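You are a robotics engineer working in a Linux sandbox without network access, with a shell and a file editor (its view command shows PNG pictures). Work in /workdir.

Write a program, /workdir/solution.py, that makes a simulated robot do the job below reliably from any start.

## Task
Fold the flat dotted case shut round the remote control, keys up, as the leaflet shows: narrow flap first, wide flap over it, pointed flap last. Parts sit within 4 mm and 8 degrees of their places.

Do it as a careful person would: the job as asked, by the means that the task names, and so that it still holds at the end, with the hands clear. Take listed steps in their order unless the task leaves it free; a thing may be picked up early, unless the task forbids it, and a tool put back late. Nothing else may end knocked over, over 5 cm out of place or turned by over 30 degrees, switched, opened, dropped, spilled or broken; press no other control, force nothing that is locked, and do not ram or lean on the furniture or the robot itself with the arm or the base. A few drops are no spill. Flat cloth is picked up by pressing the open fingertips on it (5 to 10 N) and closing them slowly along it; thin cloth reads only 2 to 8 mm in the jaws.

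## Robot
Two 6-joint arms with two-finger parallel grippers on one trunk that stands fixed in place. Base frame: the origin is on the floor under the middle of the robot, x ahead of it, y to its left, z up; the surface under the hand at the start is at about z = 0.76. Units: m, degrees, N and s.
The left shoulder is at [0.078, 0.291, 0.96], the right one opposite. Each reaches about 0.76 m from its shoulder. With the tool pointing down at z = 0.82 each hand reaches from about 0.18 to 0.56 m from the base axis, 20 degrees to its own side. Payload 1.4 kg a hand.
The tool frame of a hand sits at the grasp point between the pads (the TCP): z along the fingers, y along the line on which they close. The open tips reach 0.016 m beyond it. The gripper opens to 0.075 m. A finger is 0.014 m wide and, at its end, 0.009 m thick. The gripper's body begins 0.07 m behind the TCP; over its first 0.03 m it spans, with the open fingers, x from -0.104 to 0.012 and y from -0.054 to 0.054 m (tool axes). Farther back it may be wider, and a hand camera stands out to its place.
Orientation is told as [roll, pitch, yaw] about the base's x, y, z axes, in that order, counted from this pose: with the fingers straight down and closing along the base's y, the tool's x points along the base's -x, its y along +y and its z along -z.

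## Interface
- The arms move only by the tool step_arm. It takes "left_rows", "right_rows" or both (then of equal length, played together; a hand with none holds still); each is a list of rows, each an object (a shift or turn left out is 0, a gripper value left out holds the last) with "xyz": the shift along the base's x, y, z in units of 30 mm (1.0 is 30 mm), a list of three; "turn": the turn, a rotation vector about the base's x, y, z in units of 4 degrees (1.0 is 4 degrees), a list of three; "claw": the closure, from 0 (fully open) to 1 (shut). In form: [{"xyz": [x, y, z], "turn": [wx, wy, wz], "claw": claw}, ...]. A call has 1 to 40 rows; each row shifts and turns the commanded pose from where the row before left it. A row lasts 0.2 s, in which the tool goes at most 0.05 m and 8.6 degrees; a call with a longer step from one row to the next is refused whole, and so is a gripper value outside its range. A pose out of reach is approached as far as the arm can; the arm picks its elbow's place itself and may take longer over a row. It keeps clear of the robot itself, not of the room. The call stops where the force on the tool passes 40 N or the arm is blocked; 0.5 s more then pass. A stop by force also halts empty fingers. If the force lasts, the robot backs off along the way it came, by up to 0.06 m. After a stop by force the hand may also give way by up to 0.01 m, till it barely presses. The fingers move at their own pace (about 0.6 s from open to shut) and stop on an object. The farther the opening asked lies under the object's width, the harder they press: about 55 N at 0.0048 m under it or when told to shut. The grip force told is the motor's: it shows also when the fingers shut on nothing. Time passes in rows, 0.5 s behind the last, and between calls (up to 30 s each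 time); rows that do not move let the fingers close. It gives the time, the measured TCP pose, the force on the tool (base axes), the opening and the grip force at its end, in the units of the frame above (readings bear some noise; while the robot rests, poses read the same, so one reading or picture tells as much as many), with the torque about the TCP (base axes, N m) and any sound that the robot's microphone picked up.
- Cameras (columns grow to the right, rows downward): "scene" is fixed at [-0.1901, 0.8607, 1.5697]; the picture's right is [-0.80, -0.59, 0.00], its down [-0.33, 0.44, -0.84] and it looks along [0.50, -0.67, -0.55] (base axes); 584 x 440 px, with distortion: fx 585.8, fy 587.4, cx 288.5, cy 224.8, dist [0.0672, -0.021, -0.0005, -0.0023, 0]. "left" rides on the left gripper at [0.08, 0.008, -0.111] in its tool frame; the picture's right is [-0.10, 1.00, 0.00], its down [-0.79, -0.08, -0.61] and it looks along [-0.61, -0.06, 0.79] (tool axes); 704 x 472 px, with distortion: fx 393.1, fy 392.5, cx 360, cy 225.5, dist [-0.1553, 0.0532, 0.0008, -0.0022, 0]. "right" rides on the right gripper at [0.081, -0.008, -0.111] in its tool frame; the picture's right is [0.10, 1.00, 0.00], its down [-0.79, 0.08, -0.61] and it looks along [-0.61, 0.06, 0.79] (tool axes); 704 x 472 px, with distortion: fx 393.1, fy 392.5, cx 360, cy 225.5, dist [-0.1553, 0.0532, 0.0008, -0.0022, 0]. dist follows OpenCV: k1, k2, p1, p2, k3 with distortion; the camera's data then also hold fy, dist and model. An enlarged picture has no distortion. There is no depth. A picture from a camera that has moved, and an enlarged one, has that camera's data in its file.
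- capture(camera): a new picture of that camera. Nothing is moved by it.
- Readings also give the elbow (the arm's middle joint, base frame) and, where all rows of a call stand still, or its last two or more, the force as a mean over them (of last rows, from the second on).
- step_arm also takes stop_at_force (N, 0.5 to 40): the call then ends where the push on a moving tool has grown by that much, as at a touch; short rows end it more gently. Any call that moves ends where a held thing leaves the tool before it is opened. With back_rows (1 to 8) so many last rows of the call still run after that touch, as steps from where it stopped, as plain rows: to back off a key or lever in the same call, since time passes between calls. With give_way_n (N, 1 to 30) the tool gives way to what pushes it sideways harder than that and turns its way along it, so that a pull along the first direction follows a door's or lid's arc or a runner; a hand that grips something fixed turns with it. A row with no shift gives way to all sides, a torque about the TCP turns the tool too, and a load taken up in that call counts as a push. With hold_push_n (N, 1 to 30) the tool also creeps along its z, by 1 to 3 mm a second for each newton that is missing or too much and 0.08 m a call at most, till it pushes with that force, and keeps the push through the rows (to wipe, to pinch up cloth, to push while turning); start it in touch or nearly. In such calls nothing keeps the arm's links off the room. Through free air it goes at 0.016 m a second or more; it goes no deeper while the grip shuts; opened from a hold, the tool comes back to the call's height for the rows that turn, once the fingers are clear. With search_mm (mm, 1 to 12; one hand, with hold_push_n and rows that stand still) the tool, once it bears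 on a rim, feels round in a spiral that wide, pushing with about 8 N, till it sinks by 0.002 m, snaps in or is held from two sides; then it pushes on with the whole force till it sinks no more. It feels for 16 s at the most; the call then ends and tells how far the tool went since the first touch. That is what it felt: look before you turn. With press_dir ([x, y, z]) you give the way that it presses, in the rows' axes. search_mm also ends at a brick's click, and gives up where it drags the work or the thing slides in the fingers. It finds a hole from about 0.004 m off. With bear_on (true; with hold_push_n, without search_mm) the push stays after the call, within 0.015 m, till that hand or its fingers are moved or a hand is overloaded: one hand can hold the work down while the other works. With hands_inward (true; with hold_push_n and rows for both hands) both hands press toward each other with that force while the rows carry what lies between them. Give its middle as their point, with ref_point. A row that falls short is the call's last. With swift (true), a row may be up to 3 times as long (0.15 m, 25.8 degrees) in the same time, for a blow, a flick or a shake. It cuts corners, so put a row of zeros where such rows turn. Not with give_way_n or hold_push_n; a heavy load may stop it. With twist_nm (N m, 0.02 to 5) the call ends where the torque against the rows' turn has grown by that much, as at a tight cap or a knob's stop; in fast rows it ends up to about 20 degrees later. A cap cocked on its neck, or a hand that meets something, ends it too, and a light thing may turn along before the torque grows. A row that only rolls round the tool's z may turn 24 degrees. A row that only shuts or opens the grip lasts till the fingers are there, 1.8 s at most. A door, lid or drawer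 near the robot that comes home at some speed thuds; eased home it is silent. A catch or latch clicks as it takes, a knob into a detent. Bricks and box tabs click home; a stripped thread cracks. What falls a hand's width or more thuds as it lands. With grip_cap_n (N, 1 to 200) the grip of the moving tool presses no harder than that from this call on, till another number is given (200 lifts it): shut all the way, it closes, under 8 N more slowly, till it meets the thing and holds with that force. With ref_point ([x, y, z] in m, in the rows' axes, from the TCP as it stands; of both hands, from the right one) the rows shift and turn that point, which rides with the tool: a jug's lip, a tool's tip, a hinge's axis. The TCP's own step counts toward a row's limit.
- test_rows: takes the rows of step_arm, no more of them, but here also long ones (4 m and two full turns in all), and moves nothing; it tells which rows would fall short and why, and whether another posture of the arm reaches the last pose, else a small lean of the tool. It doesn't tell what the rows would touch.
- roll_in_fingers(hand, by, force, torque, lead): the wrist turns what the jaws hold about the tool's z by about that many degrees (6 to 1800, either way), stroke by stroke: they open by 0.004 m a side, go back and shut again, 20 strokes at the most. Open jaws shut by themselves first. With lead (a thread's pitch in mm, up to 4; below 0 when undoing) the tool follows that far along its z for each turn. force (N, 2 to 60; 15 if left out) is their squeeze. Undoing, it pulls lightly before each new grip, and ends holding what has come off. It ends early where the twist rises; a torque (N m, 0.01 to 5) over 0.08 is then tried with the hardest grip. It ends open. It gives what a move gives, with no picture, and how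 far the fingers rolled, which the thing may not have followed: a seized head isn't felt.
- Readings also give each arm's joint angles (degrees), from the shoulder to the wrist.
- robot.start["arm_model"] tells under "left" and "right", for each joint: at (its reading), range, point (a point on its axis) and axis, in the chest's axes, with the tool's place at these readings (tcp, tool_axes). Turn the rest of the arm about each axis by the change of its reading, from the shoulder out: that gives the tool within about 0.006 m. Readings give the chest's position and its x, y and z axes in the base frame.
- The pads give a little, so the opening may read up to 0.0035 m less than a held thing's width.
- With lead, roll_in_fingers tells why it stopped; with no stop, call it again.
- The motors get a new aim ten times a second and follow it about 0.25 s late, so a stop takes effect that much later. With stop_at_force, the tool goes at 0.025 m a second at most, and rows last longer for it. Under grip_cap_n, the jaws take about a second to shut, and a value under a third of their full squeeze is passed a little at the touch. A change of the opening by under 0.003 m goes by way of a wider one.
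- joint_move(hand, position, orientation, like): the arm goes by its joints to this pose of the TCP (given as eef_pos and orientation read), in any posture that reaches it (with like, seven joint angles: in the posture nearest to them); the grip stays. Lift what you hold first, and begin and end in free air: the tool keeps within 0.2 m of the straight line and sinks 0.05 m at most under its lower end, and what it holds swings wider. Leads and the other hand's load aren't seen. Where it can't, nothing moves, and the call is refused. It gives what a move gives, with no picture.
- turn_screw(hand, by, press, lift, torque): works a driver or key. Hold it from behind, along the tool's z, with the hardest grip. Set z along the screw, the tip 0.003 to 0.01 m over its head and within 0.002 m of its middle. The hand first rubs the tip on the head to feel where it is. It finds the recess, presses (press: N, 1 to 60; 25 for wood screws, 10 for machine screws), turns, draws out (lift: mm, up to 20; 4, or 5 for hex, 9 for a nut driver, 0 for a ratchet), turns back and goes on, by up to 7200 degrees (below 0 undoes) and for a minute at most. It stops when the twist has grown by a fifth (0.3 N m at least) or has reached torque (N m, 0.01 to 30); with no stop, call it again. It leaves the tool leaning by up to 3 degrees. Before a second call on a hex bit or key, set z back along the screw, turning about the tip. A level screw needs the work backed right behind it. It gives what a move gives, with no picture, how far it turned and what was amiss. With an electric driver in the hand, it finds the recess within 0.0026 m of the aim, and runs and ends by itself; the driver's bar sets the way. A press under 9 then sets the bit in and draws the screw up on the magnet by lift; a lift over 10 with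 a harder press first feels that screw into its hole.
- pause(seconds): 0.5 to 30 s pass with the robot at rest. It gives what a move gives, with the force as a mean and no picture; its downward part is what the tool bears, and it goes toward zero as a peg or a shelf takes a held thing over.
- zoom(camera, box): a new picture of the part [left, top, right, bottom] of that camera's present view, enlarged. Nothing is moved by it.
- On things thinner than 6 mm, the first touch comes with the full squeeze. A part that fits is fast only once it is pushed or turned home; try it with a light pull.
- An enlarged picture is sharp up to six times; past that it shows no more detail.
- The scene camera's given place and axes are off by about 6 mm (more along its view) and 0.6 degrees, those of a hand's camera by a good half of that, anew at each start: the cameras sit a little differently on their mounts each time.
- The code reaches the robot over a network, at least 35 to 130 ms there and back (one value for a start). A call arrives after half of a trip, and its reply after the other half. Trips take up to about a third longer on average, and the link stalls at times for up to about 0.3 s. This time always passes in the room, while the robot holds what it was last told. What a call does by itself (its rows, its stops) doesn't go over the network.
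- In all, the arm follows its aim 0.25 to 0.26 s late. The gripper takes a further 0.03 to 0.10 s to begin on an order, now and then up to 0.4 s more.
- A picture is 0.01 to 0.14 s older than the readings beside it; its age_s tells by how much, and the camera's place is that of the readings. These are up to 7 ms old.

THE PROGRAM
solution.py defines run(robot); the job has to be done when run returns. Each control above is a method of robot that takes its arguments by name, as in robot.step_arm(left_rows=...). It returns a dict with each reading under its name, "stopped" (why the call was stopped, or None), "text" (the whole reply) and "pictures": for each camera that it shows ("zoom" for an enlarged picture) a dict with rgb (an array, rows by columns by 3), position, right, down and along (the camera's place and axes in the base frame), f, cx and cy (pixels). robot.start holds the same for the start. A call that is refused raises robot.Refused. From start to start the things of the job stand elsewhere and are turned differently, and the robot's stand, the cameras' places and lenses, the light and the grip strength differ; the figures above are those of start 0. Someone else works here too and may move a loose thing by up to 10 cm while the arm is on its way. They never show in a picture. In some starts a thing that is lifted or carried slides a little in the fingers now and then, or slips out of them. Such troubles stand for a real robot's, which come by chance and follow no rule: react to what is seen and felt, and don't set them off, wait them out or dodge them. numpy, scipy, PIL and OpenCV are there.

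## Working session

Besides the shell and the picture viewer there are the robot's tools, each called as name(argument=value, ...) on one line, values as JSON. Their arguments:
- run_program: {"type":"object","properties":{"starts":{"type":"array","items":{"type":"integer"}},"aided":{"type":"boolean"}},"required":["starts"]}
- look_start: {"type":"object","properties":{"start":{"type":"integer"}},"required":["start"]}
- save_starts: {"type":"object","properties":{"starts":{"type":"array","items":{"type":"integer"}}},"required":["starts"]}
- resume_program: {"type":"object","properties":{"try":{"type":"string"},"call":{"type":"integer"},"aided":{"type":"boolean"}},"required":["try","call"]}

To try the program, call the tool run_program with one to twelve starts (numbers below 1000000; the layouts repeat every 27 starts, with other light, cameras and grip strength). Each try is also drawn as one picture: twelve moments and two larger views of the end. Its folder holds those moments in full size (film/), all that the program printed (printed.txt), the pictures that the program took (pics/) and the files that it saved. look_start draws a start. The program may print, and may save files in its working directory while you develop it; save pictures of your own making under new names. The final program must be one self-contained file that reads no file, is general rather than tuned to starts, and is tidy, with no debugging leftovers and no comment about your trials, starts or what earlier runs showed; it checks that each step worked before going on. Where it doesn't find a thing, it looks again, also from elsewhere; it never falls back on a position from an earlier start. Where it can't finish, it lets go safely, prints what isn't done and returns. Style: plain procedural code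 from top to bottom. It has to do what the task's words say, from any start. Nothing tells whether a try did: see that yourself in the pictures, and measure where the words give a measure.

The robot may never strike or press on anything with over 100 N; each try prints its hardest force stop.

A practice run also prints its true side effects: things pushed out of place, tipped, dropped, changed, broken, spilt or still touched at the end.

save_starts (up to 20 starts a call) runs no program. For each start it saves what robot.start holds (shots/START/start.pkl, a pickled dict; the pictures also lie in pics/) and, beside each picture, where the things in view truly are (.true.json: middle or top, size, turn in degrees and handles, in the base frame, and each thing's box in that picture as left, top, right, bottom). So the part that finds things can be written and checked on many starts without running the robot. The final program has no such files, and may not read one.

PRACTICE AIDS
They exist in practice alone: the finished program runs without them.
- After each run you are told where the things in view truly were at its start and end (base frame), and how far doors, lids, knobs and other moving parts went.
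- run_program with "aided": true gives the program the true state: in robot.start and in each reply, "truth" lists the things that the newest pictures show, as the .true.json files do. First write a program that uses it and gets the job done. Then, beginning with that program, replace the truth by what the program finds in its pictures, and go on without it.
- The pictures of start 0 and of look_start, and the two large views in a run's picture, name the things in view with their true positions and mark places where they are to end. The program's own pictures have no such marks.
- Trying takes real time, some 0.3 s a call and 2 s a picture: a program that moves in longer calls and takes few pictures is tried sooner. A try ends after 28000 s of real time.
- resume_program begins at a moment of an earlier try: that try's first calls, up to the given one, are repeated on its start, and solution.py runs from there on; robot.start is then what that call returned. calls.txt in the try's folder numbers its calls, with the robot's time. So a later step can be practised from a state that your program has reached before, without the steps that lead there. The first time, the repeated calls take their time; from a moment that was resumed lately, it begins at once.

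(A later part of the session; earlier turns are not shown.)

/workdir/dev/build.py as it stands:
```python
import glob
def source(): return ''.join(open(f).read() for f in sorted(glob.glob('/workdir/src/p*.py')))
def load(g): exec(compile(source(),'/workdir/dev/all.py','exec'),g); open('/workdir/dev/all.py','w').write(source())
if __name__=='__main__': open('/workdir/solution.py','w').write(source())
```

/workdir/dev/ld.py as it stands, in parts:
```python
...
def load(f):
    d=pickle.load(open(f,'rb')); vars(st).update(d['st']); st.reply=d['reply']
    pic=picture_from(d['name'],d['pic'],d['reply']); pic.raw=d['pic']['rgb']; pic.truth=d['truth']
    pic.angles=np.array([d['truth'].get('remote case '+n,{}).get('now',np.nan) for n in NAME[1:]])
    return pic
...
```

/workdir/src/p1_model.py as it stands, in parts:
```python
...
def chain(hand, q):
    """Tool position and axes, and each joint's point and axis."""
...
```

```bash
cd /workdir; dev/L 040_start120 | tail -12 | cut -c1-140; dev/L 040_start121 | grep -E "#(2[0-7]) " | cut -c1-150; cd dev; python3 - <<'EOF'
from ld import *
for d,rng in (('040_start120',range(322,333)),('040_start121',range(19,28))):
    M=pickle.load(open(f'/workdir/runs/{d}/moves.pkl','rb'))['moves']
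    for m in M:
        if m['n'] in rng:
            p,R,pts,ax=chain(m['hand'],m['q']); print(m['n'],m['hand'],len(m['rows']),'tcp',(p*1000).round(),'z',R[:,2].round(2),'cam',((p+R@CAMERA_AT)*1000).round(),'elbow',(pts[2]*1000).round(),m['F'],m['by'][-4:])
a=cv2.imread('/workdir/runs/040_start120/film/11_802s.png'); b=cv2.imread('/workdir/runs/040_start120/film.png'); print(a.shape,b.shape); cv2.imwrite('/tmp/a.png',b[600:])
EOF
```

```text
     ~ [-0.354  -0.2631 -4.0142] 1.3
  #323 l 10 T 90 94 92 88 90 91 89 c 409,134,762,-140,t0 r -2,1,4,0,t0 F [-0.  0. -0.] w 0.1
     ~miss [-0.3932 -1.2521  0.5255]
  #324 l 4 T 90 94 92 88 90 91 89 c 409,134,762,-140,t0 r -2,1,4,0,t0 F [ 1.  1. -1.] w 75.2
#325 case l True 1.00 n77 mis 0.04 f2 E 89 91 89 91 91 90 90 c 412,139,220 r -2.7,0.3,3.1,0.5 | T 90 94 92 88 90 91 89 c 409,134,762,-140,t0
  #326 l 8 T 90 94 92 88 90 91 89 c 409,134,762,-140,t0 r -2,1,4,0,t0 F [ 0. -0.  0.] w 75.2
#327 case l True 0.96 n85 mis 0.03 f2 E 89 91 89 91 92 90 90 c 412,139,220 r -2.7,0.3,3.1,0.5 | T 90 94 92 88 90 91 89 c 409,134,762,-140,t0
  #328 l 10 T 90 94 92 88 90 91 89 c 409,134,762,-140,t0 r -2,1,4,0,t0 F [-0. -0.  0.] w 75.2
  #329 r 30 T 90 94 92 88 90 91 89 c 409,134,762,-140,t0 r -2,1,4,0,t0 F [-1. -2.  0.] w 75.1
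#330 case r True 0.97 n83 mis 0.03 f2 E 89 91 89 90 91 90 90 c 411,138,220 r -2.7,0.3,3.1,0.5 | T 90 94 92 88 90 91 89 c 409,134,762,-140,t0
  #331 r 30 T 90 94 92 88 90 91 89 c 409,134,762,-140,t0 r -2,1,4,0,t0 F [2. 3. 1.] w 74.7
PRINT The case is shut.
  #20 r 28 T 13 14 13 14 14 14 14 c 455,19,762,-155,t0 r 110,301,1,4,t0 F [ 1. -0. -0.] w 75.0
#21 case r True 0.88 n158 mis 0.01 f1 E 13 15 12 14 13 13 17 c 448,13,203 | T 13 14 13 14 14 14 14 c 455,19,762,-155,t0 r 110,301,1,4,t0
#21 t134 > look_at_remote
  #22 r 18 T 13 14 13 14 14 14 14 c 455,19,762,-155,t0 r 110,301,1,4,t0 F [0. 0. 1.] w 75.0
#23 case r True 0.81 n114 mis 0.05 f2 E 13 15 12 14 13 13 16 c 447,9,204 | T 13 14 13 14 14 14 14 c 455,19,762,-155,t0 r 110,301,1,4,t0
#23 remote r False   f7 E 13 15 12 14 13 13 16 c 447,9,204 | T 13 14 13 14 14 14 14 c 455,19,762,-155,t0 r 110,301,1,4,t0
  #24 r 15 T 13 14 13 14 14 14 14 c 455,19,762,-155,t0 r 110,301,1,4,t0 F [-1.  0.  0.] w 75.0
#25 case r None  mis 0.00 f1 E 13 15 12 14 13 13 16 c 447,9,204 | T 13 14 13 14 14 14 14 c 455,19,762,-155,t0 r 110,301,1,4,t0
#25 remote r False   f7 E 13 15 12 14 13 13 16 c 447,9,204 | T 13 14 13 14 14 14 14 c 455,19,762,-155,t0 r 110,301,1,4,t0
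  #26 r 13 T 13 14 13 14 14 14 14 c 455,19,762,-155,t0 r 110,301,1,4,t0 F [-0.  1.  0.] w 75.0
  #27 l 30 T 13 14 13 14 14 14 14 c 455,19,762,-155,t0 r 110,301,1,4,t0 F [-2.  1.  0.] w 75.1
322 left 2 tcp [357.  98. 813.] z [-0. -0. -1.] cam [310. 163. 924.] elbow [ 209.  197. 1169.] [-0.1, -0.1, 0.5] ['push', 'nudge', 'nudge', 'play_rows']
323 left 10 tcp [357.  99. 871.] z [-0.1 -0.  -1. ] cam [311. 161. 984.] elbow [ 198.  205. 1179.] [-0.1, 0.4, -0.2] ['glide', 'glide', 'follow', 'play_rows']
324 left 4 tcp [345. 139. 906.] z [-0.1 -0.  -1. ] cam [ 290.  191. 1019.] elbow [ 177.  234. 1198.] [1.3, 0.6, -0.7] ['go_to', 'swing', 'follow', 'play_rows']
326 left 8 tcp [399. 233. 884.] z [ 0.1 -0.3 -0.9] cam [346. 334. 960.] elbow [ 150.  288. 1214.] [0.4, -0.3, 0.1] ['go_to', 'swing', 'follow', 'play_rows']
328 left 10 tcp [ 239.  386. 1001.] z [-0.  -0.1 -1. ] cam [ 162.  392. 1114.] elbow [  59.  299. 1223.] [-0.3, -0.1, 0.2] ['go_to', 'swing', 'follow', 'play_rows']
329 right 30 tcp [436.  30. 865.] z [-0.3  0.5 -0.8] cam [506. -76. 914.] elbow [ 247. -169. 1122.] [-1.0, -1.8, 0.0] ['go_to', 'swing', 'follow', 'play_rows']
331 right 30 tcp [ 248. -390. 1000.] z [ 0. -0. -1.] cam [ 166. -400. 1108.] elbow [  49. -296. 1222.] [2.0, 2.9, 1.0] ['go_to', 'swing', 'follow', 'play_rows']
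20 right 28 tcp [449. -59. 929.] z [ 0.3  0.4 -0.9] cam [ 473. -154. 1024.] elbow [ 136. -247. 1214.] [1.2, -0.1, -0.2] ['go_to', 'swing', 'follow', 'play_rows']
22 right 18 tcp [ 463. -311.  953.] z [ 0.2  0.3 -0.9] cam [ 399. -407. 1026.] elbow [ 178. -308. 1205.] [0.1, 0.5, 0.6] ['go_to', 'swing', 'follow', 'play_rows']
24 right 15 tcp [ 578. -191.  908.] z [ 0.5  0.3 -0.8] cam [ 454. -197.  967.] elbow [ 244. -284. 1166.] [-1.2, 0.2, 0.5] ['go_to', 'swing', 'follow', 'play_rows']
26 right 13 tcp [ 255. -387. 1002.] z [ 0.1 -0.  -1. ] cam [ 167. -380. 1107.] elbow [  46. -295. 1222.] [-0.3, 0.6, 0.5] ['go_to', 'swing', 'follow', 'play_rows']
27 left 30 tcp [543.  13. 926.] z [ 0.2 -0.5 -0.8] cam [552. 133. 990.] elbow [ 238.  199. 1148.] [-2.4, 0.7, 0.3] ['go_to', 'swing', 'follow', 'play_rows']
(400, 640, 3) (1000, 1280, 3)
```

View /tmp/a.png

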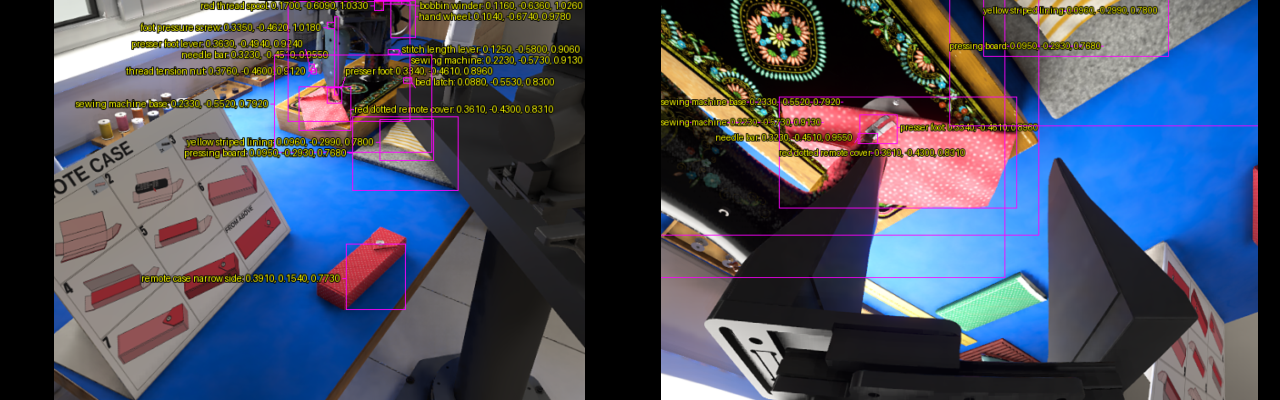

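```bash
cd /workdir; ls; ls dev src; wc -l src/*.py; cat src/p1_model.py
```

```text
dev
pics
runs
shots
solution.py
src
start0
dev:
C
L
S
__pycache__
all.py
build.py
cmd2.py
cmd3.py
cmd4.py
cmd_.py
data.py
ed.py
exp.py
fits.pkl
found.pkl
hook.py
inhand.py
jumps.py
ld.py
leaf.py
lib.py
mont.py
multi.py
places.py
plot.py
pushes.py
regress.py
remfit.py
show.py
src_backup_033
src_backup_036
src_backup_037
state.pkl
state2.pkl
state3.pkl
state4.pkl
t1.py
t10.py
t11.py
t12.py
t13.py
t14.py
t15.py
t2.py
t3.py
t4.py
t5.py
t6.py
t7.py
t8.py
t9.py
table.py
top.py
views.py
vis.py
why.py
wrapper.py

src:
p1_model.py
p2_vision.py
p3_motion.py
p4_plan.py
p5_steps.py
p6_main.py
  268 src/p1_model.py
  383 src/p2_vision.py
  135 src/p3_motion.py
  354 src/p4_plan.py
  411 src/p5_steps.py
  204 src/p6_main.py
 1755 total
"""Fold the flat dotted case shut round the remote control.

The case, the remote and the leaflet are modelled as solids and fitted to the edges in the pictures. The same fit
learns how far the arms and cameras are off. Every fold is planned from the fitted state and looked at afterwards.
Lengths are in metres and angles in degrees.
"""
from itertools import product
from types import SimpleNamespace

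import cv2
import numpy as np
from numpy.linalg import norm
from scipy.spatial import ConvexHull
from scipy.spatial.transform import Rotation

st = SimpleNamespace()


class Trouble(Exception):
    pass


# ---------------------------------------------------------------- geometry

X, Y, UP = np.eye(3)
DOWNWARD = np.diag([-1.0, 1.0, -1.0])
TABLE_Z = 0.76
WORK_FAR, WORK_RIGHT, WORK_CORNER = 0.78, -0.47, 0.98


def spin(vector):
    return cv2.Rodrigues(np.radians(np.asarray(vector, float)))[0]


def spin_between(start, end):
    return np.degrees(Rotation.from_matrix(end @ start.T).as_rotvec())


def euler(angles):
    return spin(UP * angles[2]) @ spin(Y * angles[1]) @ spin(X * angles[0])


def euler_of(R):
    return Rotation.from_matrix(R).as_euler("xyz", degrees=True)


def wrap(degrees):
    return (degrees + 180) % 360 - 180


def heading(vector):
    return np.degrees(np.arctan2(vector[1], vector[0]))


def ray_at(level, degrees):
    return level * np.cos(np.radians(degrees)) + UP * np.sin(np.radians(degrees))


# ---------------------------------------------------------------- the arms

SIDE = {"left": 1, "right": -1}
JOINT_LOW = np.array([-148, -88, 22, -88, 2, -118.0])
JOINT_HIGH = np.array([173, 118, 175, 88, 178, 118.0])
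JOINT_AT = np.array([[0.06, 0, 0.919], [0.08, 0, 0.96], [0.08, 0, 1.224], [0.02, 0, 1.469], [0.02, 0, 1.543],
                     [0.02, 0, 1.543]])
JOINT_PLAY = np.array([0.22, 0.75, 0.42, 0.3, 0.25, 0.3])
TIP = 0.016
MAX_OPENING = 0.075


def chain(hand, q):
    """Tool position and axes, and each joint's point and axis."""
    s = SIDE[hand]
    R, shift, points, axes = np.eye(3), np.zeros(3), [], []
    for at, axis, turn in zip(JOINT_AT + Y * 0.3 * s, (-s * UP, Y, Y, Y, -s * X, Y), q):
        points.append(R @ at + shift)
        axes.append(R @ axis)
        R = R @ spin(axis * turn)
        shift = points[-1] - R @ at
    return R @ [0.064, 0.1337 * s, 1.543] + shift, R @ spin(X * 90 * s), np.array(points), np.array(axes)


def forward(hand, q):
    return chain(hand, q)[:2]


def inverse(hand, p, R):
    s = SIDE[hand]
    wrist = p - R @ [0.044, 0, 0.1663] - [0.06, 0.3 * s, 0.96]
    azimuth = np.arctan2(wrist[1], wrist[0])
    out = np.array([np.cos(azimuth), np.sin(azimuth), 0])
    pitch = np.arctan2(R[:, 2] @ out, R[2, 2]) % (2 * np.pi)
    r, h = wrist @ out - 0.02 - 0.074 * np.sin(pitch), wrist[2] - 0.074 * np.cos(pitch)
    upper, fore = 0.264, 0.25224
    cosine = (r * r + h * h - upper ** 2 - fore ** 2) / (2 * upper * fore)
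    if abs(cosine) > 1:
        return None
    shoulder = np.arctan2(r, h) - np.arctan2(fore * np.sqrt(1 - cosine ** 2), upper + fore * cosine)
    elbow = np.arccos(cosine) + np.radians(13.76)
    ahead = np.cos(pitch) * out - np.sin(pitch) * UP
    lean = np.pi / 2 + s * np.arcsin(R[1, 2] * out[0] - R[0, 2] * out[1])
    roll = -s * np.arctan2(ahead @ -R[:, 1], ahead @ R[:, 0])
    return np.degrees([-s * azimuth, shoulder, elbow, pitch - shoulder - elbow, lean, roll])


def weight_torques(hand, q):
    p, R, points, axes = chain(hand, q)
    masses = [(1.2, (points[1] + points[2]) / 2, 2), (1.0, (points[2] + points[3]) / 2, 3), (0.45, points[3], 4),
              (0.4, points[4], 5), (0.7, p - R @ [0.044, 0, 0.1], 6)]
    return sum(9.81 * mass * (np.arange(6) < carried) * ((at - points)[:, 0] * axes[:, 1] - (at - points)[:, 1] * axes[:, 0])
               for mass, at, carried in masses)


# ---------------------------------------------------------------- what is estimated

CASE, CREASES, REMOTE, LEAFLET, JITTER = (np.arange(*r) for r in ((0, 6), (6, 13), (13, 19), (19, 25), (25, 31)))
MOUNT = {"left": np.arange(31, 37), "right": np.arange(37, 43), "scene": np.arange(43, 49)}
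OFFSET = {"left": np.arange(49, 55), "right": np.arange(55, 61)}
SAG = {"left": np.arange(61, 67), "right": np.arange(67, 73)}
POSE_STEP = [1e-4] * 3 + [0.03] * 3
STEP = np.array(POSE_STEP + [0.03] * 7 + POSE_STEP * 6 + [0.03] * 24)
PLANAR = [0, 1, 5]
THINGS = np.r_[CASE, CREASES, REMOTE]


def assume(indices, values, spreads):
    """Forget what was known of these quantities and start from the given values."""
    st.x[indices] = values
    st.P[indices, :] = st.P[:, indices] = 0
    st.P[indices, indices] = np.square(spreads)


def doubt(indices, spreads):
    st.P[indices, indices] += np.square(spreads)


def spread(indices):
    return np.sqrt(st.P[indices, indices])


def assume_on_table(thing, place, yaw, metres, degrees):
    assume(thing, [place[0], place[1], TABLE_Z, 0, 0, yaw], [metres, metres, 0.0002, 0.1, 0.05, degrees])


def joint_error(hand, q, x):
    return x[OFFSET[hand]] + x[SAG[hand]] * weight_torques(hand, q)


# ---------------------------------------------------------------- the things as solids

TABLE, PINK, RED, BLACK, PAPER = range(5)
(BASE, NARROW_SIDE, NARROW_FLAP, WIDE_SIDE, WIDE_FLAP, SHORT_END, HEAD_END, POINTED_FLAP,
 REMOTE_BODY, LEAFLET_BODY) = range(10)
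PANELS = list(range(8))
NAME = ["base", "narrow side", "narrow flap", "wide side", "wide flap", "short end", "head end", "pointed flap"]
SKIN = 0.0014
HINGE_Z = 0.0017
FLOOR = HINGE_Z + SKIN
REMOTE_TOP = 0.016
RED_KEY = np.array([-0.068, -0.012, 0.017])
LENGTH = [0, 0.0234, 0.044, 0.0273, 0.0548, 0.0283, 0.0313, 0.062]
MOST_FOLDED = [108, 106, 108, 106, 92, 92, 100]
HALF_WIDTH = [0, 0.0908, 0.0908, 0.0908, 0.0908, 0.0287, 0.0287, 0.027]
HINGE = {NARROW_SIDE: (BASE, -90, 0.027), NARROW_FLAP: (NARROW_SIDE, 0, LENGTH[NARROW_SIDE]),
         WIDE_SIDE: (BASE, 90, 0.027), WIDE_FLAP: (WIDE_SIDE, 0, LENGTH[WIDE_SIDE]),
         SHORT_END: (BASE, 180, 0.093), HEAD_END: (BASE, 0, 0.093), POINTED_FLAP: (HEAD_END, 0, LENGTH[HEAD_END])}


def solid(rings, spacing=0.008):
    """The convex hull of some outlines, with points along those outlines."""
    rings = np.array(rings, float)
    points, ways = [], []
    for ring in rings:
        for a, b in zip(ring, np.roll(ring, -1, 0)):
            n = max(1, round(norm(b - a) / spacing))
            points += [a + (b - a) * (i + 0.5) / n for i in range(n)]
            ways += [(b - a) / n] * n
    planes = np.unique(ConvexHull(rings.reshape(-1, 3)).equations.round(6), axis=0)
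    return SimpleNamespace(planes=planes, points=np.array(points), ways=np.array(ways))


def sheet(outline):
    return solid([[(a, b, z) for a, b in outline] for z in (-SKIN, SKIN)])


def rectangle(start, end, half):
    return [(start, -half), (end, -half), (end, half), (start, half)]


def remote_ring(inset, z, corner=0.0125):
    return [np.array([a * (0.0876 - corner), b * (0.0226 - corner), z]) + spin(UP * (90 * k + t))[:, 0] * (corner - inset)
            for k, (a, b) in enumerate([(1, 1), (-1, 1), (-1, -1), (1, -1)]) for t in (0, 30, 60, 90)]


def on_leaflet(across, up):
    return Y * across + ray_at(X, 117) * up


SOLIDS = ([sheet(rectangle(-0.093, 0.093, 0.027))]
          + [sheet(rectangle(0, LENGTH[i], HALF_WIDTH[i])) for i in range(1, 7)]
          + [sheet([(0, -0.027), (0.03, -0.027), (LENGTH[POINTED_FLAP], 0), (0.03, 0.027), (0, 0.027)]),
             solid([remote_ring(*ring) for ring in ((0.0027, 0.0012), (0, 0.005), (0, 0.0127), (0.002, 0.0154))]),
             solid([[on_leaflet(a, b) - X * depth for a, b in ((-0.21, 0), (0.21, 0), (0.21, 0.297), (-0.21, 0.297))]
                    for depth in (0, 0.003)], 0.02)])


def crease(panel):
    return CREASES[panel - 1]


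def angle(panel):
    return st.x[crease(panel)]


def elevation(panel):
    return 0 if panel == BASE else angle(panel) + elevation(HINGE[panel][0])


def outward(panel):
    parent, turn, _ = HINGE[panel]
    return spin(UP * (st.x[CASE[5]] + turn))[:, 0] if parent == BASE else outward(parent)


def changed(indices, values, x=None):
    x = (st.x if x is None else x).copy()
    x[indices] = values
    return x


def frames(x):
    """Axes and origin of each solid. A panel's x runs away from its crease and its z out of its inner face.
    The remote's x runs away from its red key; once it lies in the case, its pose is counted from the case's."""
    R = euler(x[CASE[3:]])
    poses = [(R, x[CASE[:3]] + R[:, 2] * HINGE_Z)]
    for panel, (parent, turn, reach) in HINGE.items():
        R, origin = poses[parent]
        R = R @ spin(UP * turn)
        poses.append((R @ spin(-Y * x[crease(panel)]), origin + R[:, 0] * reach))
    return poses + [(euler(pose[3:]), pose[:3]) for pose in (x[REMOTE] + x[CASE] * st.remote_in, x[LEAFLET])]


def placed(poses, owner, local):
    R, origin = np.array([pose[0] for pose in poses]), np.array([pose[1] for pose in poses])
    return np.einsum("nij,nj->ni", R[owner], local) + origin[owner]


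def outline_of(parts, x):
    poses = frames(x)
    return np.vstack([SOLIDS[part].points @ poses[part][0].T + poses[part][1] for part in parts])


def cast(eye, rays, poses, parts):
    """What each ray meets first: its colour, its distance and the solid."""
    colour, depth, owner = np.full(len(rays), TABLE), np.full(len(rays), 9.0), np.full(len(rays), -1)
    for part in parts:
        R, origin = poses[part]
        planes = SOLIDS[part].planes
        slope = rays @ R @ planes[:, :3].T
        t = -(planes[:, :3] @ ((eye - origin) @ R) + planes[:, 3]) / np.where(slope == 0, 1e-9, slope)
        enter = np.where(slope < 0, t, -9)
        near = enter.max(1)
        hit = (near < np.where(slope >= 0, t, 9).min(1)) & (near < depth) & (near > 0)
        inner = planes[enter[hit].argmax(1), 2] > 0.9
        colour[hit] = {REMOTE_BODY: BLACK, LEAFLET_BODY: PAPER}.get(part, np.where(inner, PINK, RED))
        depth[hit], owner[hit] = near[hit], part
    return colour, depth, owner
```

```bash
cd /workdir; cat src/p4_plan.py
```

```text
# ---------------------------------------------------------------- keeping clear

HAND_BALLS = np.array([(x, y, z, 0.004) for x, y, z in product((-0.1, -0.045, 0.008), (-0.05, 0, 0.05), (-0.074, -0.096))]
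                      + [(0.088, 0, -0.121, 0.03), (0.05, 0, -0.105, 0.015), (-0.044, 0, -0.13, 0.04),
                         (-0.044, 0, -0.166, 0.045)])
FINGER_BALLS = np.array([(x, y, z, 0.001) for z, thick in zip(np.linspace(0.015, -0.057, 7), (6, 7, 8, 10, 14, 19, 24))
                         for x in np.linspace(0.005, 0.7 * z - 0.018, 3) for y in (0.001, thick / 1000)])
SHUT_FINGERS = np.vstack([FINGER_BALLS[:, :3], FINGER_BALLS[:, :3] * [1, -1, 1]])
BODY = slice(2 * len(FINGER_BALLS), None)
CHEST_X = 0.15
AMPLE_TURN = np.array([15, 15, 25, 15, 15, 15])
PARKED = {hand: inverse(hand, np.array([0.24, 0.39 * s, 1.0]), DOWNWARD) for hand, s in SIDE.items()}


def other(hand):
    return "left" if hand == "right" else "right"


def arm_balls(hand, q, opening):
    """Centres and radii of balls that cover the fingers, the hand and the forearm, in that order."""
    p, R, joints, _ = chain(hand, q)
    fingers = FINGER_BALLS + [0, opening / 2, 0, 0]
    balls = np.vstack([fingers, fingers * [1, -1, 1, 1], HAND_BALLS])
    forearm = joints[3] + np.arange(5)[:, None] / 4 * (joints[2] - joints[3])
    return np.vstack([p + balls[:, :3] @ R.T, forearm]), np.r_[balls[:, 3], [0.045] * 5]


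PARKED_BALLS = {hand: [values[BODY] for values in arm_balls(hand, PARKED[hand], MAX_OPENING)] for hand in SIDE}


def gap_to(parts, poses, centres, radii=0.0):
    gaps = [((centres - poses[part][1]) @ poses[part][0] @ SOLIDS[part].planes[:, :3].T + SOLIDS[part].planes[:, 3]).max(1)
            for part in parts]
    return (np.min(gaps, 0) - radii).min() if gaps else 1.0


def clearance(hand, centres, radii, poses):
    """The least gap to the table, the other arm, the leaflet and the bounds of the work area.
    The fingers may meet the table."""
    x, y, z = centres.T
    idle, idle_radii = PARKED_BALLS[other(hand)]
    return min((z - radii)[BODY].min() - TABLE_Z,
               (norm(centres[BODY, None] - idle, axis=2) - radii[BODY, None] - idle_radii).min() - 0.02,
               gap_to([LEAFLET_BODY], poses, centres, radii) - 0.005,
               y.min() - WORK_RIGHT + 0.02, (WORK_CORNER - x + y).min() + 0.02)


def Plan(hand, poses, opening=MAX_OPENING, cost=0.0, avoid=(), **more):
    return SimpleNamespace(hand=hand, poses=poses, opening=opening, cost=cost, avoid=avoid, **more)


def ease(plan, solids, needed=0.0):
    """How comfortably the arm takes the poses of a plan: 1 is ample, under 0 is impossible."""
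    least, path = 1.0, []
    for pose in plan.poses[:2] + plan.poses[:1:-1]:
        path.append(inverse(plan.hand, *pose))
        if path[-1] is None:
            return -9.0
        read = path[-1] - st.x[OFFSET[plan.hand]]
        least = min(least, *(read - JOINT_LOW - 6) / AMPLE_TURN, *(JOINT_HIGH - read - 6) / 15)
        if least < needed:
            return least
    for q in path:
        centres, radii = arm_balls(plan.hand, q, plan.opening)
        least = min(least, clearance(plan.hand, centres, radii, solids) / 0.02,
                    ((centres[:, 0] - radii)[:-5].min() - CHEST_X) / 0.02,
                    (gap_to(plan.avoid, solids, centres, radii) - 0.002) / 0.008)
        if least < needed:
            break
    return least


def best_plan(plans, cost_a_degree=0.0025):
    """The plan that is comfortable, cheap and near, or None."""
    solids, best, now = frames(st.x), None, {hand: joints_now(hand) for hand in SIDE}
    plans = list(plans)
    for plan in plans:
        q = inverse(plan.hand, *plan.poses[0])
        plan.cost += 9 if q is None else abs(q - now[plan.hand]).max() * cost_a_degree
    for plan in sorted(plans, key=lambda plan: plan.cost):
        if best and 1 - plan.cost <= best.worth:
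            break
        plan.ease = ease(plan, solids, max(0, best.worth + plan.cost) if best else 0)
        plan.worth = plan.ease - plan.cost
        if plan.ease > 0 and (not best or plan.worth > best.worth):
            best = plan
    return best


def raised(q, by):
    by = np.clip(q[1] + 10, 0, by)
    return np.clip(q + np.array([0, -by, 0.3 * by, 0.7 * by, 0, 0]), JOINT_LOW + 4, JOINT_HIGH - 10)


def route_to(hand, goal, opening):
    """Joint angles to pass through on the way to the goal: the directest route that keeps clear, or the clearest."""
    start, solids = joints_now(hand), frames(st.x)
    things = [part for part in st.present if part != LEAFLET_BODY]

    def gap(q):
        both = [arm_balls(hand, q, width) for width in (opening, opening_now(hand))]
        return min(min(clearance(hand, *balls, solids), gap_to(things, solids, *balls), balls[0][:, 2].min() - TABLE_Z)
                   for balls in both)

    ends = [(gap(q) - 0.003, q) for q in (start, goal)]

    def shortfall(route):
        return max(0, *(min(0.025, *(near + abs(q - end).max() * 0.0005 for near, end in ends)) - gap(q)
                        for a, b in zip([start] + route, route) for q in np.linspace(a, b, 3 + int(abs(b - a).max() / 5))))

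    routes = [[goal]] + [[raised(start, by), raised(goal, by), goal] for by in (10, 20)]
    routes += [[raised(start, 15), np.r_[q[0], PARKED[hand][1:4], q[4:]], raised(goal, 15), goal] for q in (start, goal)]
    return next((route for route in routes if shortfall(route) == 0), None) or min(routes, key=shortfall)


def go_to(hand, goal, opening):
    for q in route_to(hand, goal, opening):
        swing(hand, q, opening)


def park(hand):
    if abs(joints_now(hand) - PARKED[hand]).max() > 6:
        go_to(hand, PARKED[hand], MAX_OPENING)


def clear_hands():
    for hand in SIDE:
        park(hand)


def travel(hand, pose, opening):
    """Bring the hand to a pose in free air, the other hand being out of the way."""
    park(other(hand))
    go_to(hand, inverse(hand, *pose), opening)


def lifted(pose, height):
    return pose[0] + UP * height, pose[1]


def summit(x):
    return outline_of(PANELS, x)[:, 2].max()


def above(pose, height):
    """The pose raised until the fingertips are well over that height."""
    return lifted(pose, max(0.0, height + 0.02 + TIP - pose[0][2]))


# ---------------------------------------------------------------- looking

CAMERA_AT = np.array([0.08, 0, -0.111])


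def view(hands, target, distance=0.27, unlike=(), facing=0 * UP):
    """Bring the target into a hand's camera just above the fingertips: along the crease of a panel that faces that way,
    and from another side than in the poses to be unlike."""
    plans, lowest = [], summit(st.x) + 0.035
    for scale, yaw, pitch, roll in product((1, 1.2), range(-180, 180, 20), (0, -20, -35), (0, -25, 25)):
        R = euler([roll, pitch, yaw]) @ DOWNWARD
        sight = R @ [-0.44, 0, 0.898]
        p = target - R @ CAMERA_AT - distance * scale * sight
        cost = (1.5 * (1 + R[2, 2]) + scale + 1.5 * abs(sight @ facing + 0.15) + max(0, sight @ facing)
                + sum(max(0, np.trace(R.T @ pose[1]) - 2) for pose in unlike))
        if p[2] > lowest:
            plans += [Plan(hand, [(p, R)], cost=cost) for hand in hands]
    plan = best_plan(plans)
    if not plan:
        raise Trouble("no hand can get a view")
    travel(plan.hand, plan.poses[0], MAX_OPENING)
    return plan


def take_picture(name):
    data = st.robot.capture(camera=name)["pictures"][name]
    pic = picture_from(name, data, st.reply)
    if name in SIDE:
        doubt(OFFSET[name], [0.03, 0.03, 0.04, 0.08, 0.08, 0.08])
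        if pic.opening > 0.07 and st.arm[name].finger_fits < 3:
            st.arm[name].finger_fits += fit_fingers(pic)
            pic = picture_from(name, data, st.reply)
    return pic


def case_middle():
    return st.x[CASE[:3]] + UP * 0.015


def remote_place():
    R, at = frames(st.x)[REMOTE_BODY]
    return np.array([at[0], at[1], heading(R[:, 0])])


def remote_shows():
    return bool(st.remote_in and elevation(NARROW_FLAP) < 140)


def match_case(pic):
    """Bring the estimate of the case up to date. True if it was seen, False if it is not there, None if out of sight."""
    parts, clues = PANELS + [REMOTE_BODY] * remote_shows(), colour_clues(pic)
    best = fit(pic, parts, st.x)
    if clues is None or best.seen.sum() < 25:
        return None
    flaws = lambda result: np.add(misfit(pic, clues, result.x), 0.3 * (1 - result.share))
    starts = [refolded(pic, clues, best.x)]
    starts += [changed(k, max(0, best.x[k] - 15), best.x) for k in CREASES if spread(k) > 6]
    if best.share < 0.85:
        starts.append(slid(pic, clues, st.x))
    if flaws(best)[0] > 0.12:
        yaws = st.x[CASE[5]] + np.arange(-48, 49, 4)
        places = [changed(CASE[PLANAR], place) for place in sweep(pic, case_layers(pic), st.x[CASE], 0.14, yaws, 0.005)]
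        shifted = slid(pic, clues, min(places, key=lambda x: misfit(pic, clues, x)[1]))
        starts += [shifted, refolded(pic, clues, shifted), refolded(pic, clues, st.x)]
    rivals = [fit(pic, parts, x) for x in starts if (abs(x - best.x) / STEP).max() > 50]
    best = min([best] + rivals, key=lambda result: flaws(result)[1] + 0.025 * min(1, surprise(result.x)))
    if best.share < 0.55 or best.share < 0.78 and flaws(best)[0] > 0.35:
        return False
    adopt(best)
    st.seen_by = pic.name
    if not st.remote_in:
        note_free_table(pic)
    return True


def key_end(pic, x):
    """1 if the remote's red key shows where it should, -1 if it shows at the other end, else 0."""
    poses, camera = frames(x), camera_pose(pic, x)
    r, g, _ = pic.rgb.transpose(2, 0, 1)

    def redness(local):
        points = poses[REMOTE_BODY][1] + local @ poses[REMOTE_BODY][0].T
        unhidden = cast(camera[0], points - camera[0], poses, set(st.present) - {REMOTE_BODY})[1] > 1
        return sample((r - g) / (r + g + 20) * pic.clear, project(pic, camera, points)) * unhidden

    patch = np.array(list(product((-0.003, 0, 0.003), (-0.002, 0, 0.002), [0]))) + RED_KEY
    here, there = (np.sort(redness(patch * [s, s, 1]))[-3] for s in (1, -1))
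    plain = np.median(redness(np.linspace(RED_KEY * [1, 0, 1], RED_KEY * [-1, 0, 1], 15)))
    return int(np.sign(here - there)) * (max(here, there) - max(plain, min(here, there)) > 0.12)


def assume_remote_lies(place, yaw, metres, degrees):
    """The remote lies about there: flat on the table, or not so surely flat on the case."""
    assume_on_table(REMOTE, place, yaw, metres, degrees)
    if on_map(map_of(PANELS), st.x[None, REMOTE[:3]])[0]:
        assume(REMOTE[2:5], [TABLE_Z + FLOOR, 0, 0], [0.002, 3, 3])


def match_remote(pic, radius=0.16):
    """Bring the estimate of the remote up to date. True if it was seen: with its red key, or else just where it was."""
    known = st.x.copy(), st.P.copy()
    results = [fit(pic, [REMOTE_BODY], st.x)]

    def likeness(result):
        key = abs(key_end(pic, result.x))
        return (result.share > 0.6 - 0.15 * key and result.met.sum() > 10) * result.share ** 2 * result.met.sum() * (1 + key)

    if REMOTE_BODY not in st.present or not likeness(results[0]) or results[0].share < 0.8:
        for ground in (pic.light, pic.blue):
            for x, y, yaw in sweep(pic, remote_layers(ground), known[0][REMOTE], radius, np.arange(0, 180, 4), 0.005, 3):
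                assume_remote_lies((x, y), yaw, 0.02, 8)
                results.append(fit(pic, [REMOTE_BODY], st.x))
        st.x, st.P = known
    best = max(results, key=likeness)
    shift = (best.x - st.x)[REMOTE]
    stayed = REMOTE_BODY in st.present and norm(shift[:2]) < 0.012 and abs(wrap(2 * shift[5])) < 16
    st.glimpse = best.x[REMOTE[:2]] if likeness(best) else None
    end = key_end(pic, best.x) * (best.met.sum() > 26) or stayed * (1 if abs(wrap(shift[5])) < 90 else -1)
    if likeness(best) and end:
        adopt(best)
        st.present = sorted({*st.present, REMOTE_BODY})
        if end < 0:
            assume(REMOTE, st.x[REMOTE] * [1, 1, 1, -1, -1, 1] + [0, 0, 0, 0, 0, 180], spread(REMOTE) * 2)
    return bool(likeness(best) and end)


def find_on_table(pic, thing, parts, layers, yaws, cell):
    """Search the whole work area of a picture for a thing."""
    results = []
    for x, y, yaw in sweep(pic, layers, (0.55, 0.05), 0.32, yaws, cell):
        assume_on_table(thing, (x, y), yaw, 0.02, 5)
        results.append(fit(pic, parts, st.x))
    adopt(results[0] if thing is LEAFLET else max(results, key=lambda result: result.share * result.met.sum()))


def look_at_case(hands, distance=0.27, unlike=(), panel=BASE):
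    """Look at the case and that panel of it, from farther off and from other sides if need be.
    Gives the pose that it was seen from."""
    tried, found = list(unlike), True
    for attempt in range(5):
        if attempt == 3:
            clear_hands()
            pic = take_picture("scene")
            find_on_table(pic, CASE, PANELS, case_layers(pic), np.arange(0, 360, 6), 0.007)
        facing = 0 * UP if panel == BASE else outward(panel)
        target = case_middle() + 0.04 * facing * abs(facing @ outward(HEAD_END))
        plan = view(hands if attempt < 2 else SIDE, target, distance + 0.05 * min(attempt, 2) * (not found), tried, facing)
        found = match_case(take_picture(plan.hand))
        if found and (panel == BASE or attempt > 1 or spread(crease(panel)) < 4):
            return plan.poses[0]
        tried.append(plan.poses[0])
    raise Trouble("the case is not to be seen")


def look_at_remote():
    """Look where the remote is thought to be, then over the rest of the table, following up each glimpse of it."""
    spots = [(0.55, -0.17), (0.45, -0.28), (0.62, -0.1), (0.42, -0.05), (0.45, 0.15)]
    spot, tried = st.x[REMOTE[:2]], []
    for attempt in range(10):
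        plan = view(SIDE, np.r_[spot, TABLE_Z], 0.27 if REMOTE_BODY in st.present or st.glimpse is not None else 0.38, tried[-3:])
        tried.append(plan.poses[0])
        pic = take_picture(plan.hand)
        match_case(pic)
        if match_remote(pic, 0.24):
            return True
        if st.glimpse is not None and attempt % 4 < 3:
            spot = st.glimpse
        elif attempt:
            spots = spots[1:] + spots[:1]
            spot = spots[-1]
        if attempt:
            st.present = [part for part in st.present if part != REMOTE_BODY]
        if REMOTE_BODY not in st.present:
            assume_on_table(REMOTE, spot, 0, 0.1, 90)
    return False


def find_remote():
    if not look_at_remote():
        raise Trouble("the remote is not to be seen with its keys up")


def approach(make_plans, what, for_remote=False):
    """Go to the beginning of the best plan and look again from there, until the plan still holds after the look."""
    sure = False
    for attempt in range(6):
        plan = best_plan(make_plans(), 0.0025 * 2 ** attempt)
        if not plan:
            raise Trouble("no hand can reach to " + what)
        p, R = tool_now(plan.hand)
        if sure and norm(p - plan.poses[0][0]) < 0.012 + 0.002 * attempt and norm(spin_between(R, plan.poses[0][1])) < 5 + attempt:
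            return plan
        travel(plan.hand, plan.poses[0], plan.opening)
        pic = take_picture(plan.hand)
        found = match_case(pic)
        case_lost = found is False and not attempt if for_remote else found is False or st.seen_by != plan.hand
        remote_lost = for_remote and not match_remote(pic)
        if case_lost:
            look_at_case([plan.hand])
        if remote_lost:
            find_remote()
        sure = not (case_lost or remote_lost)
    raise Trouble("the plan to %s keeps changing" % what)
```

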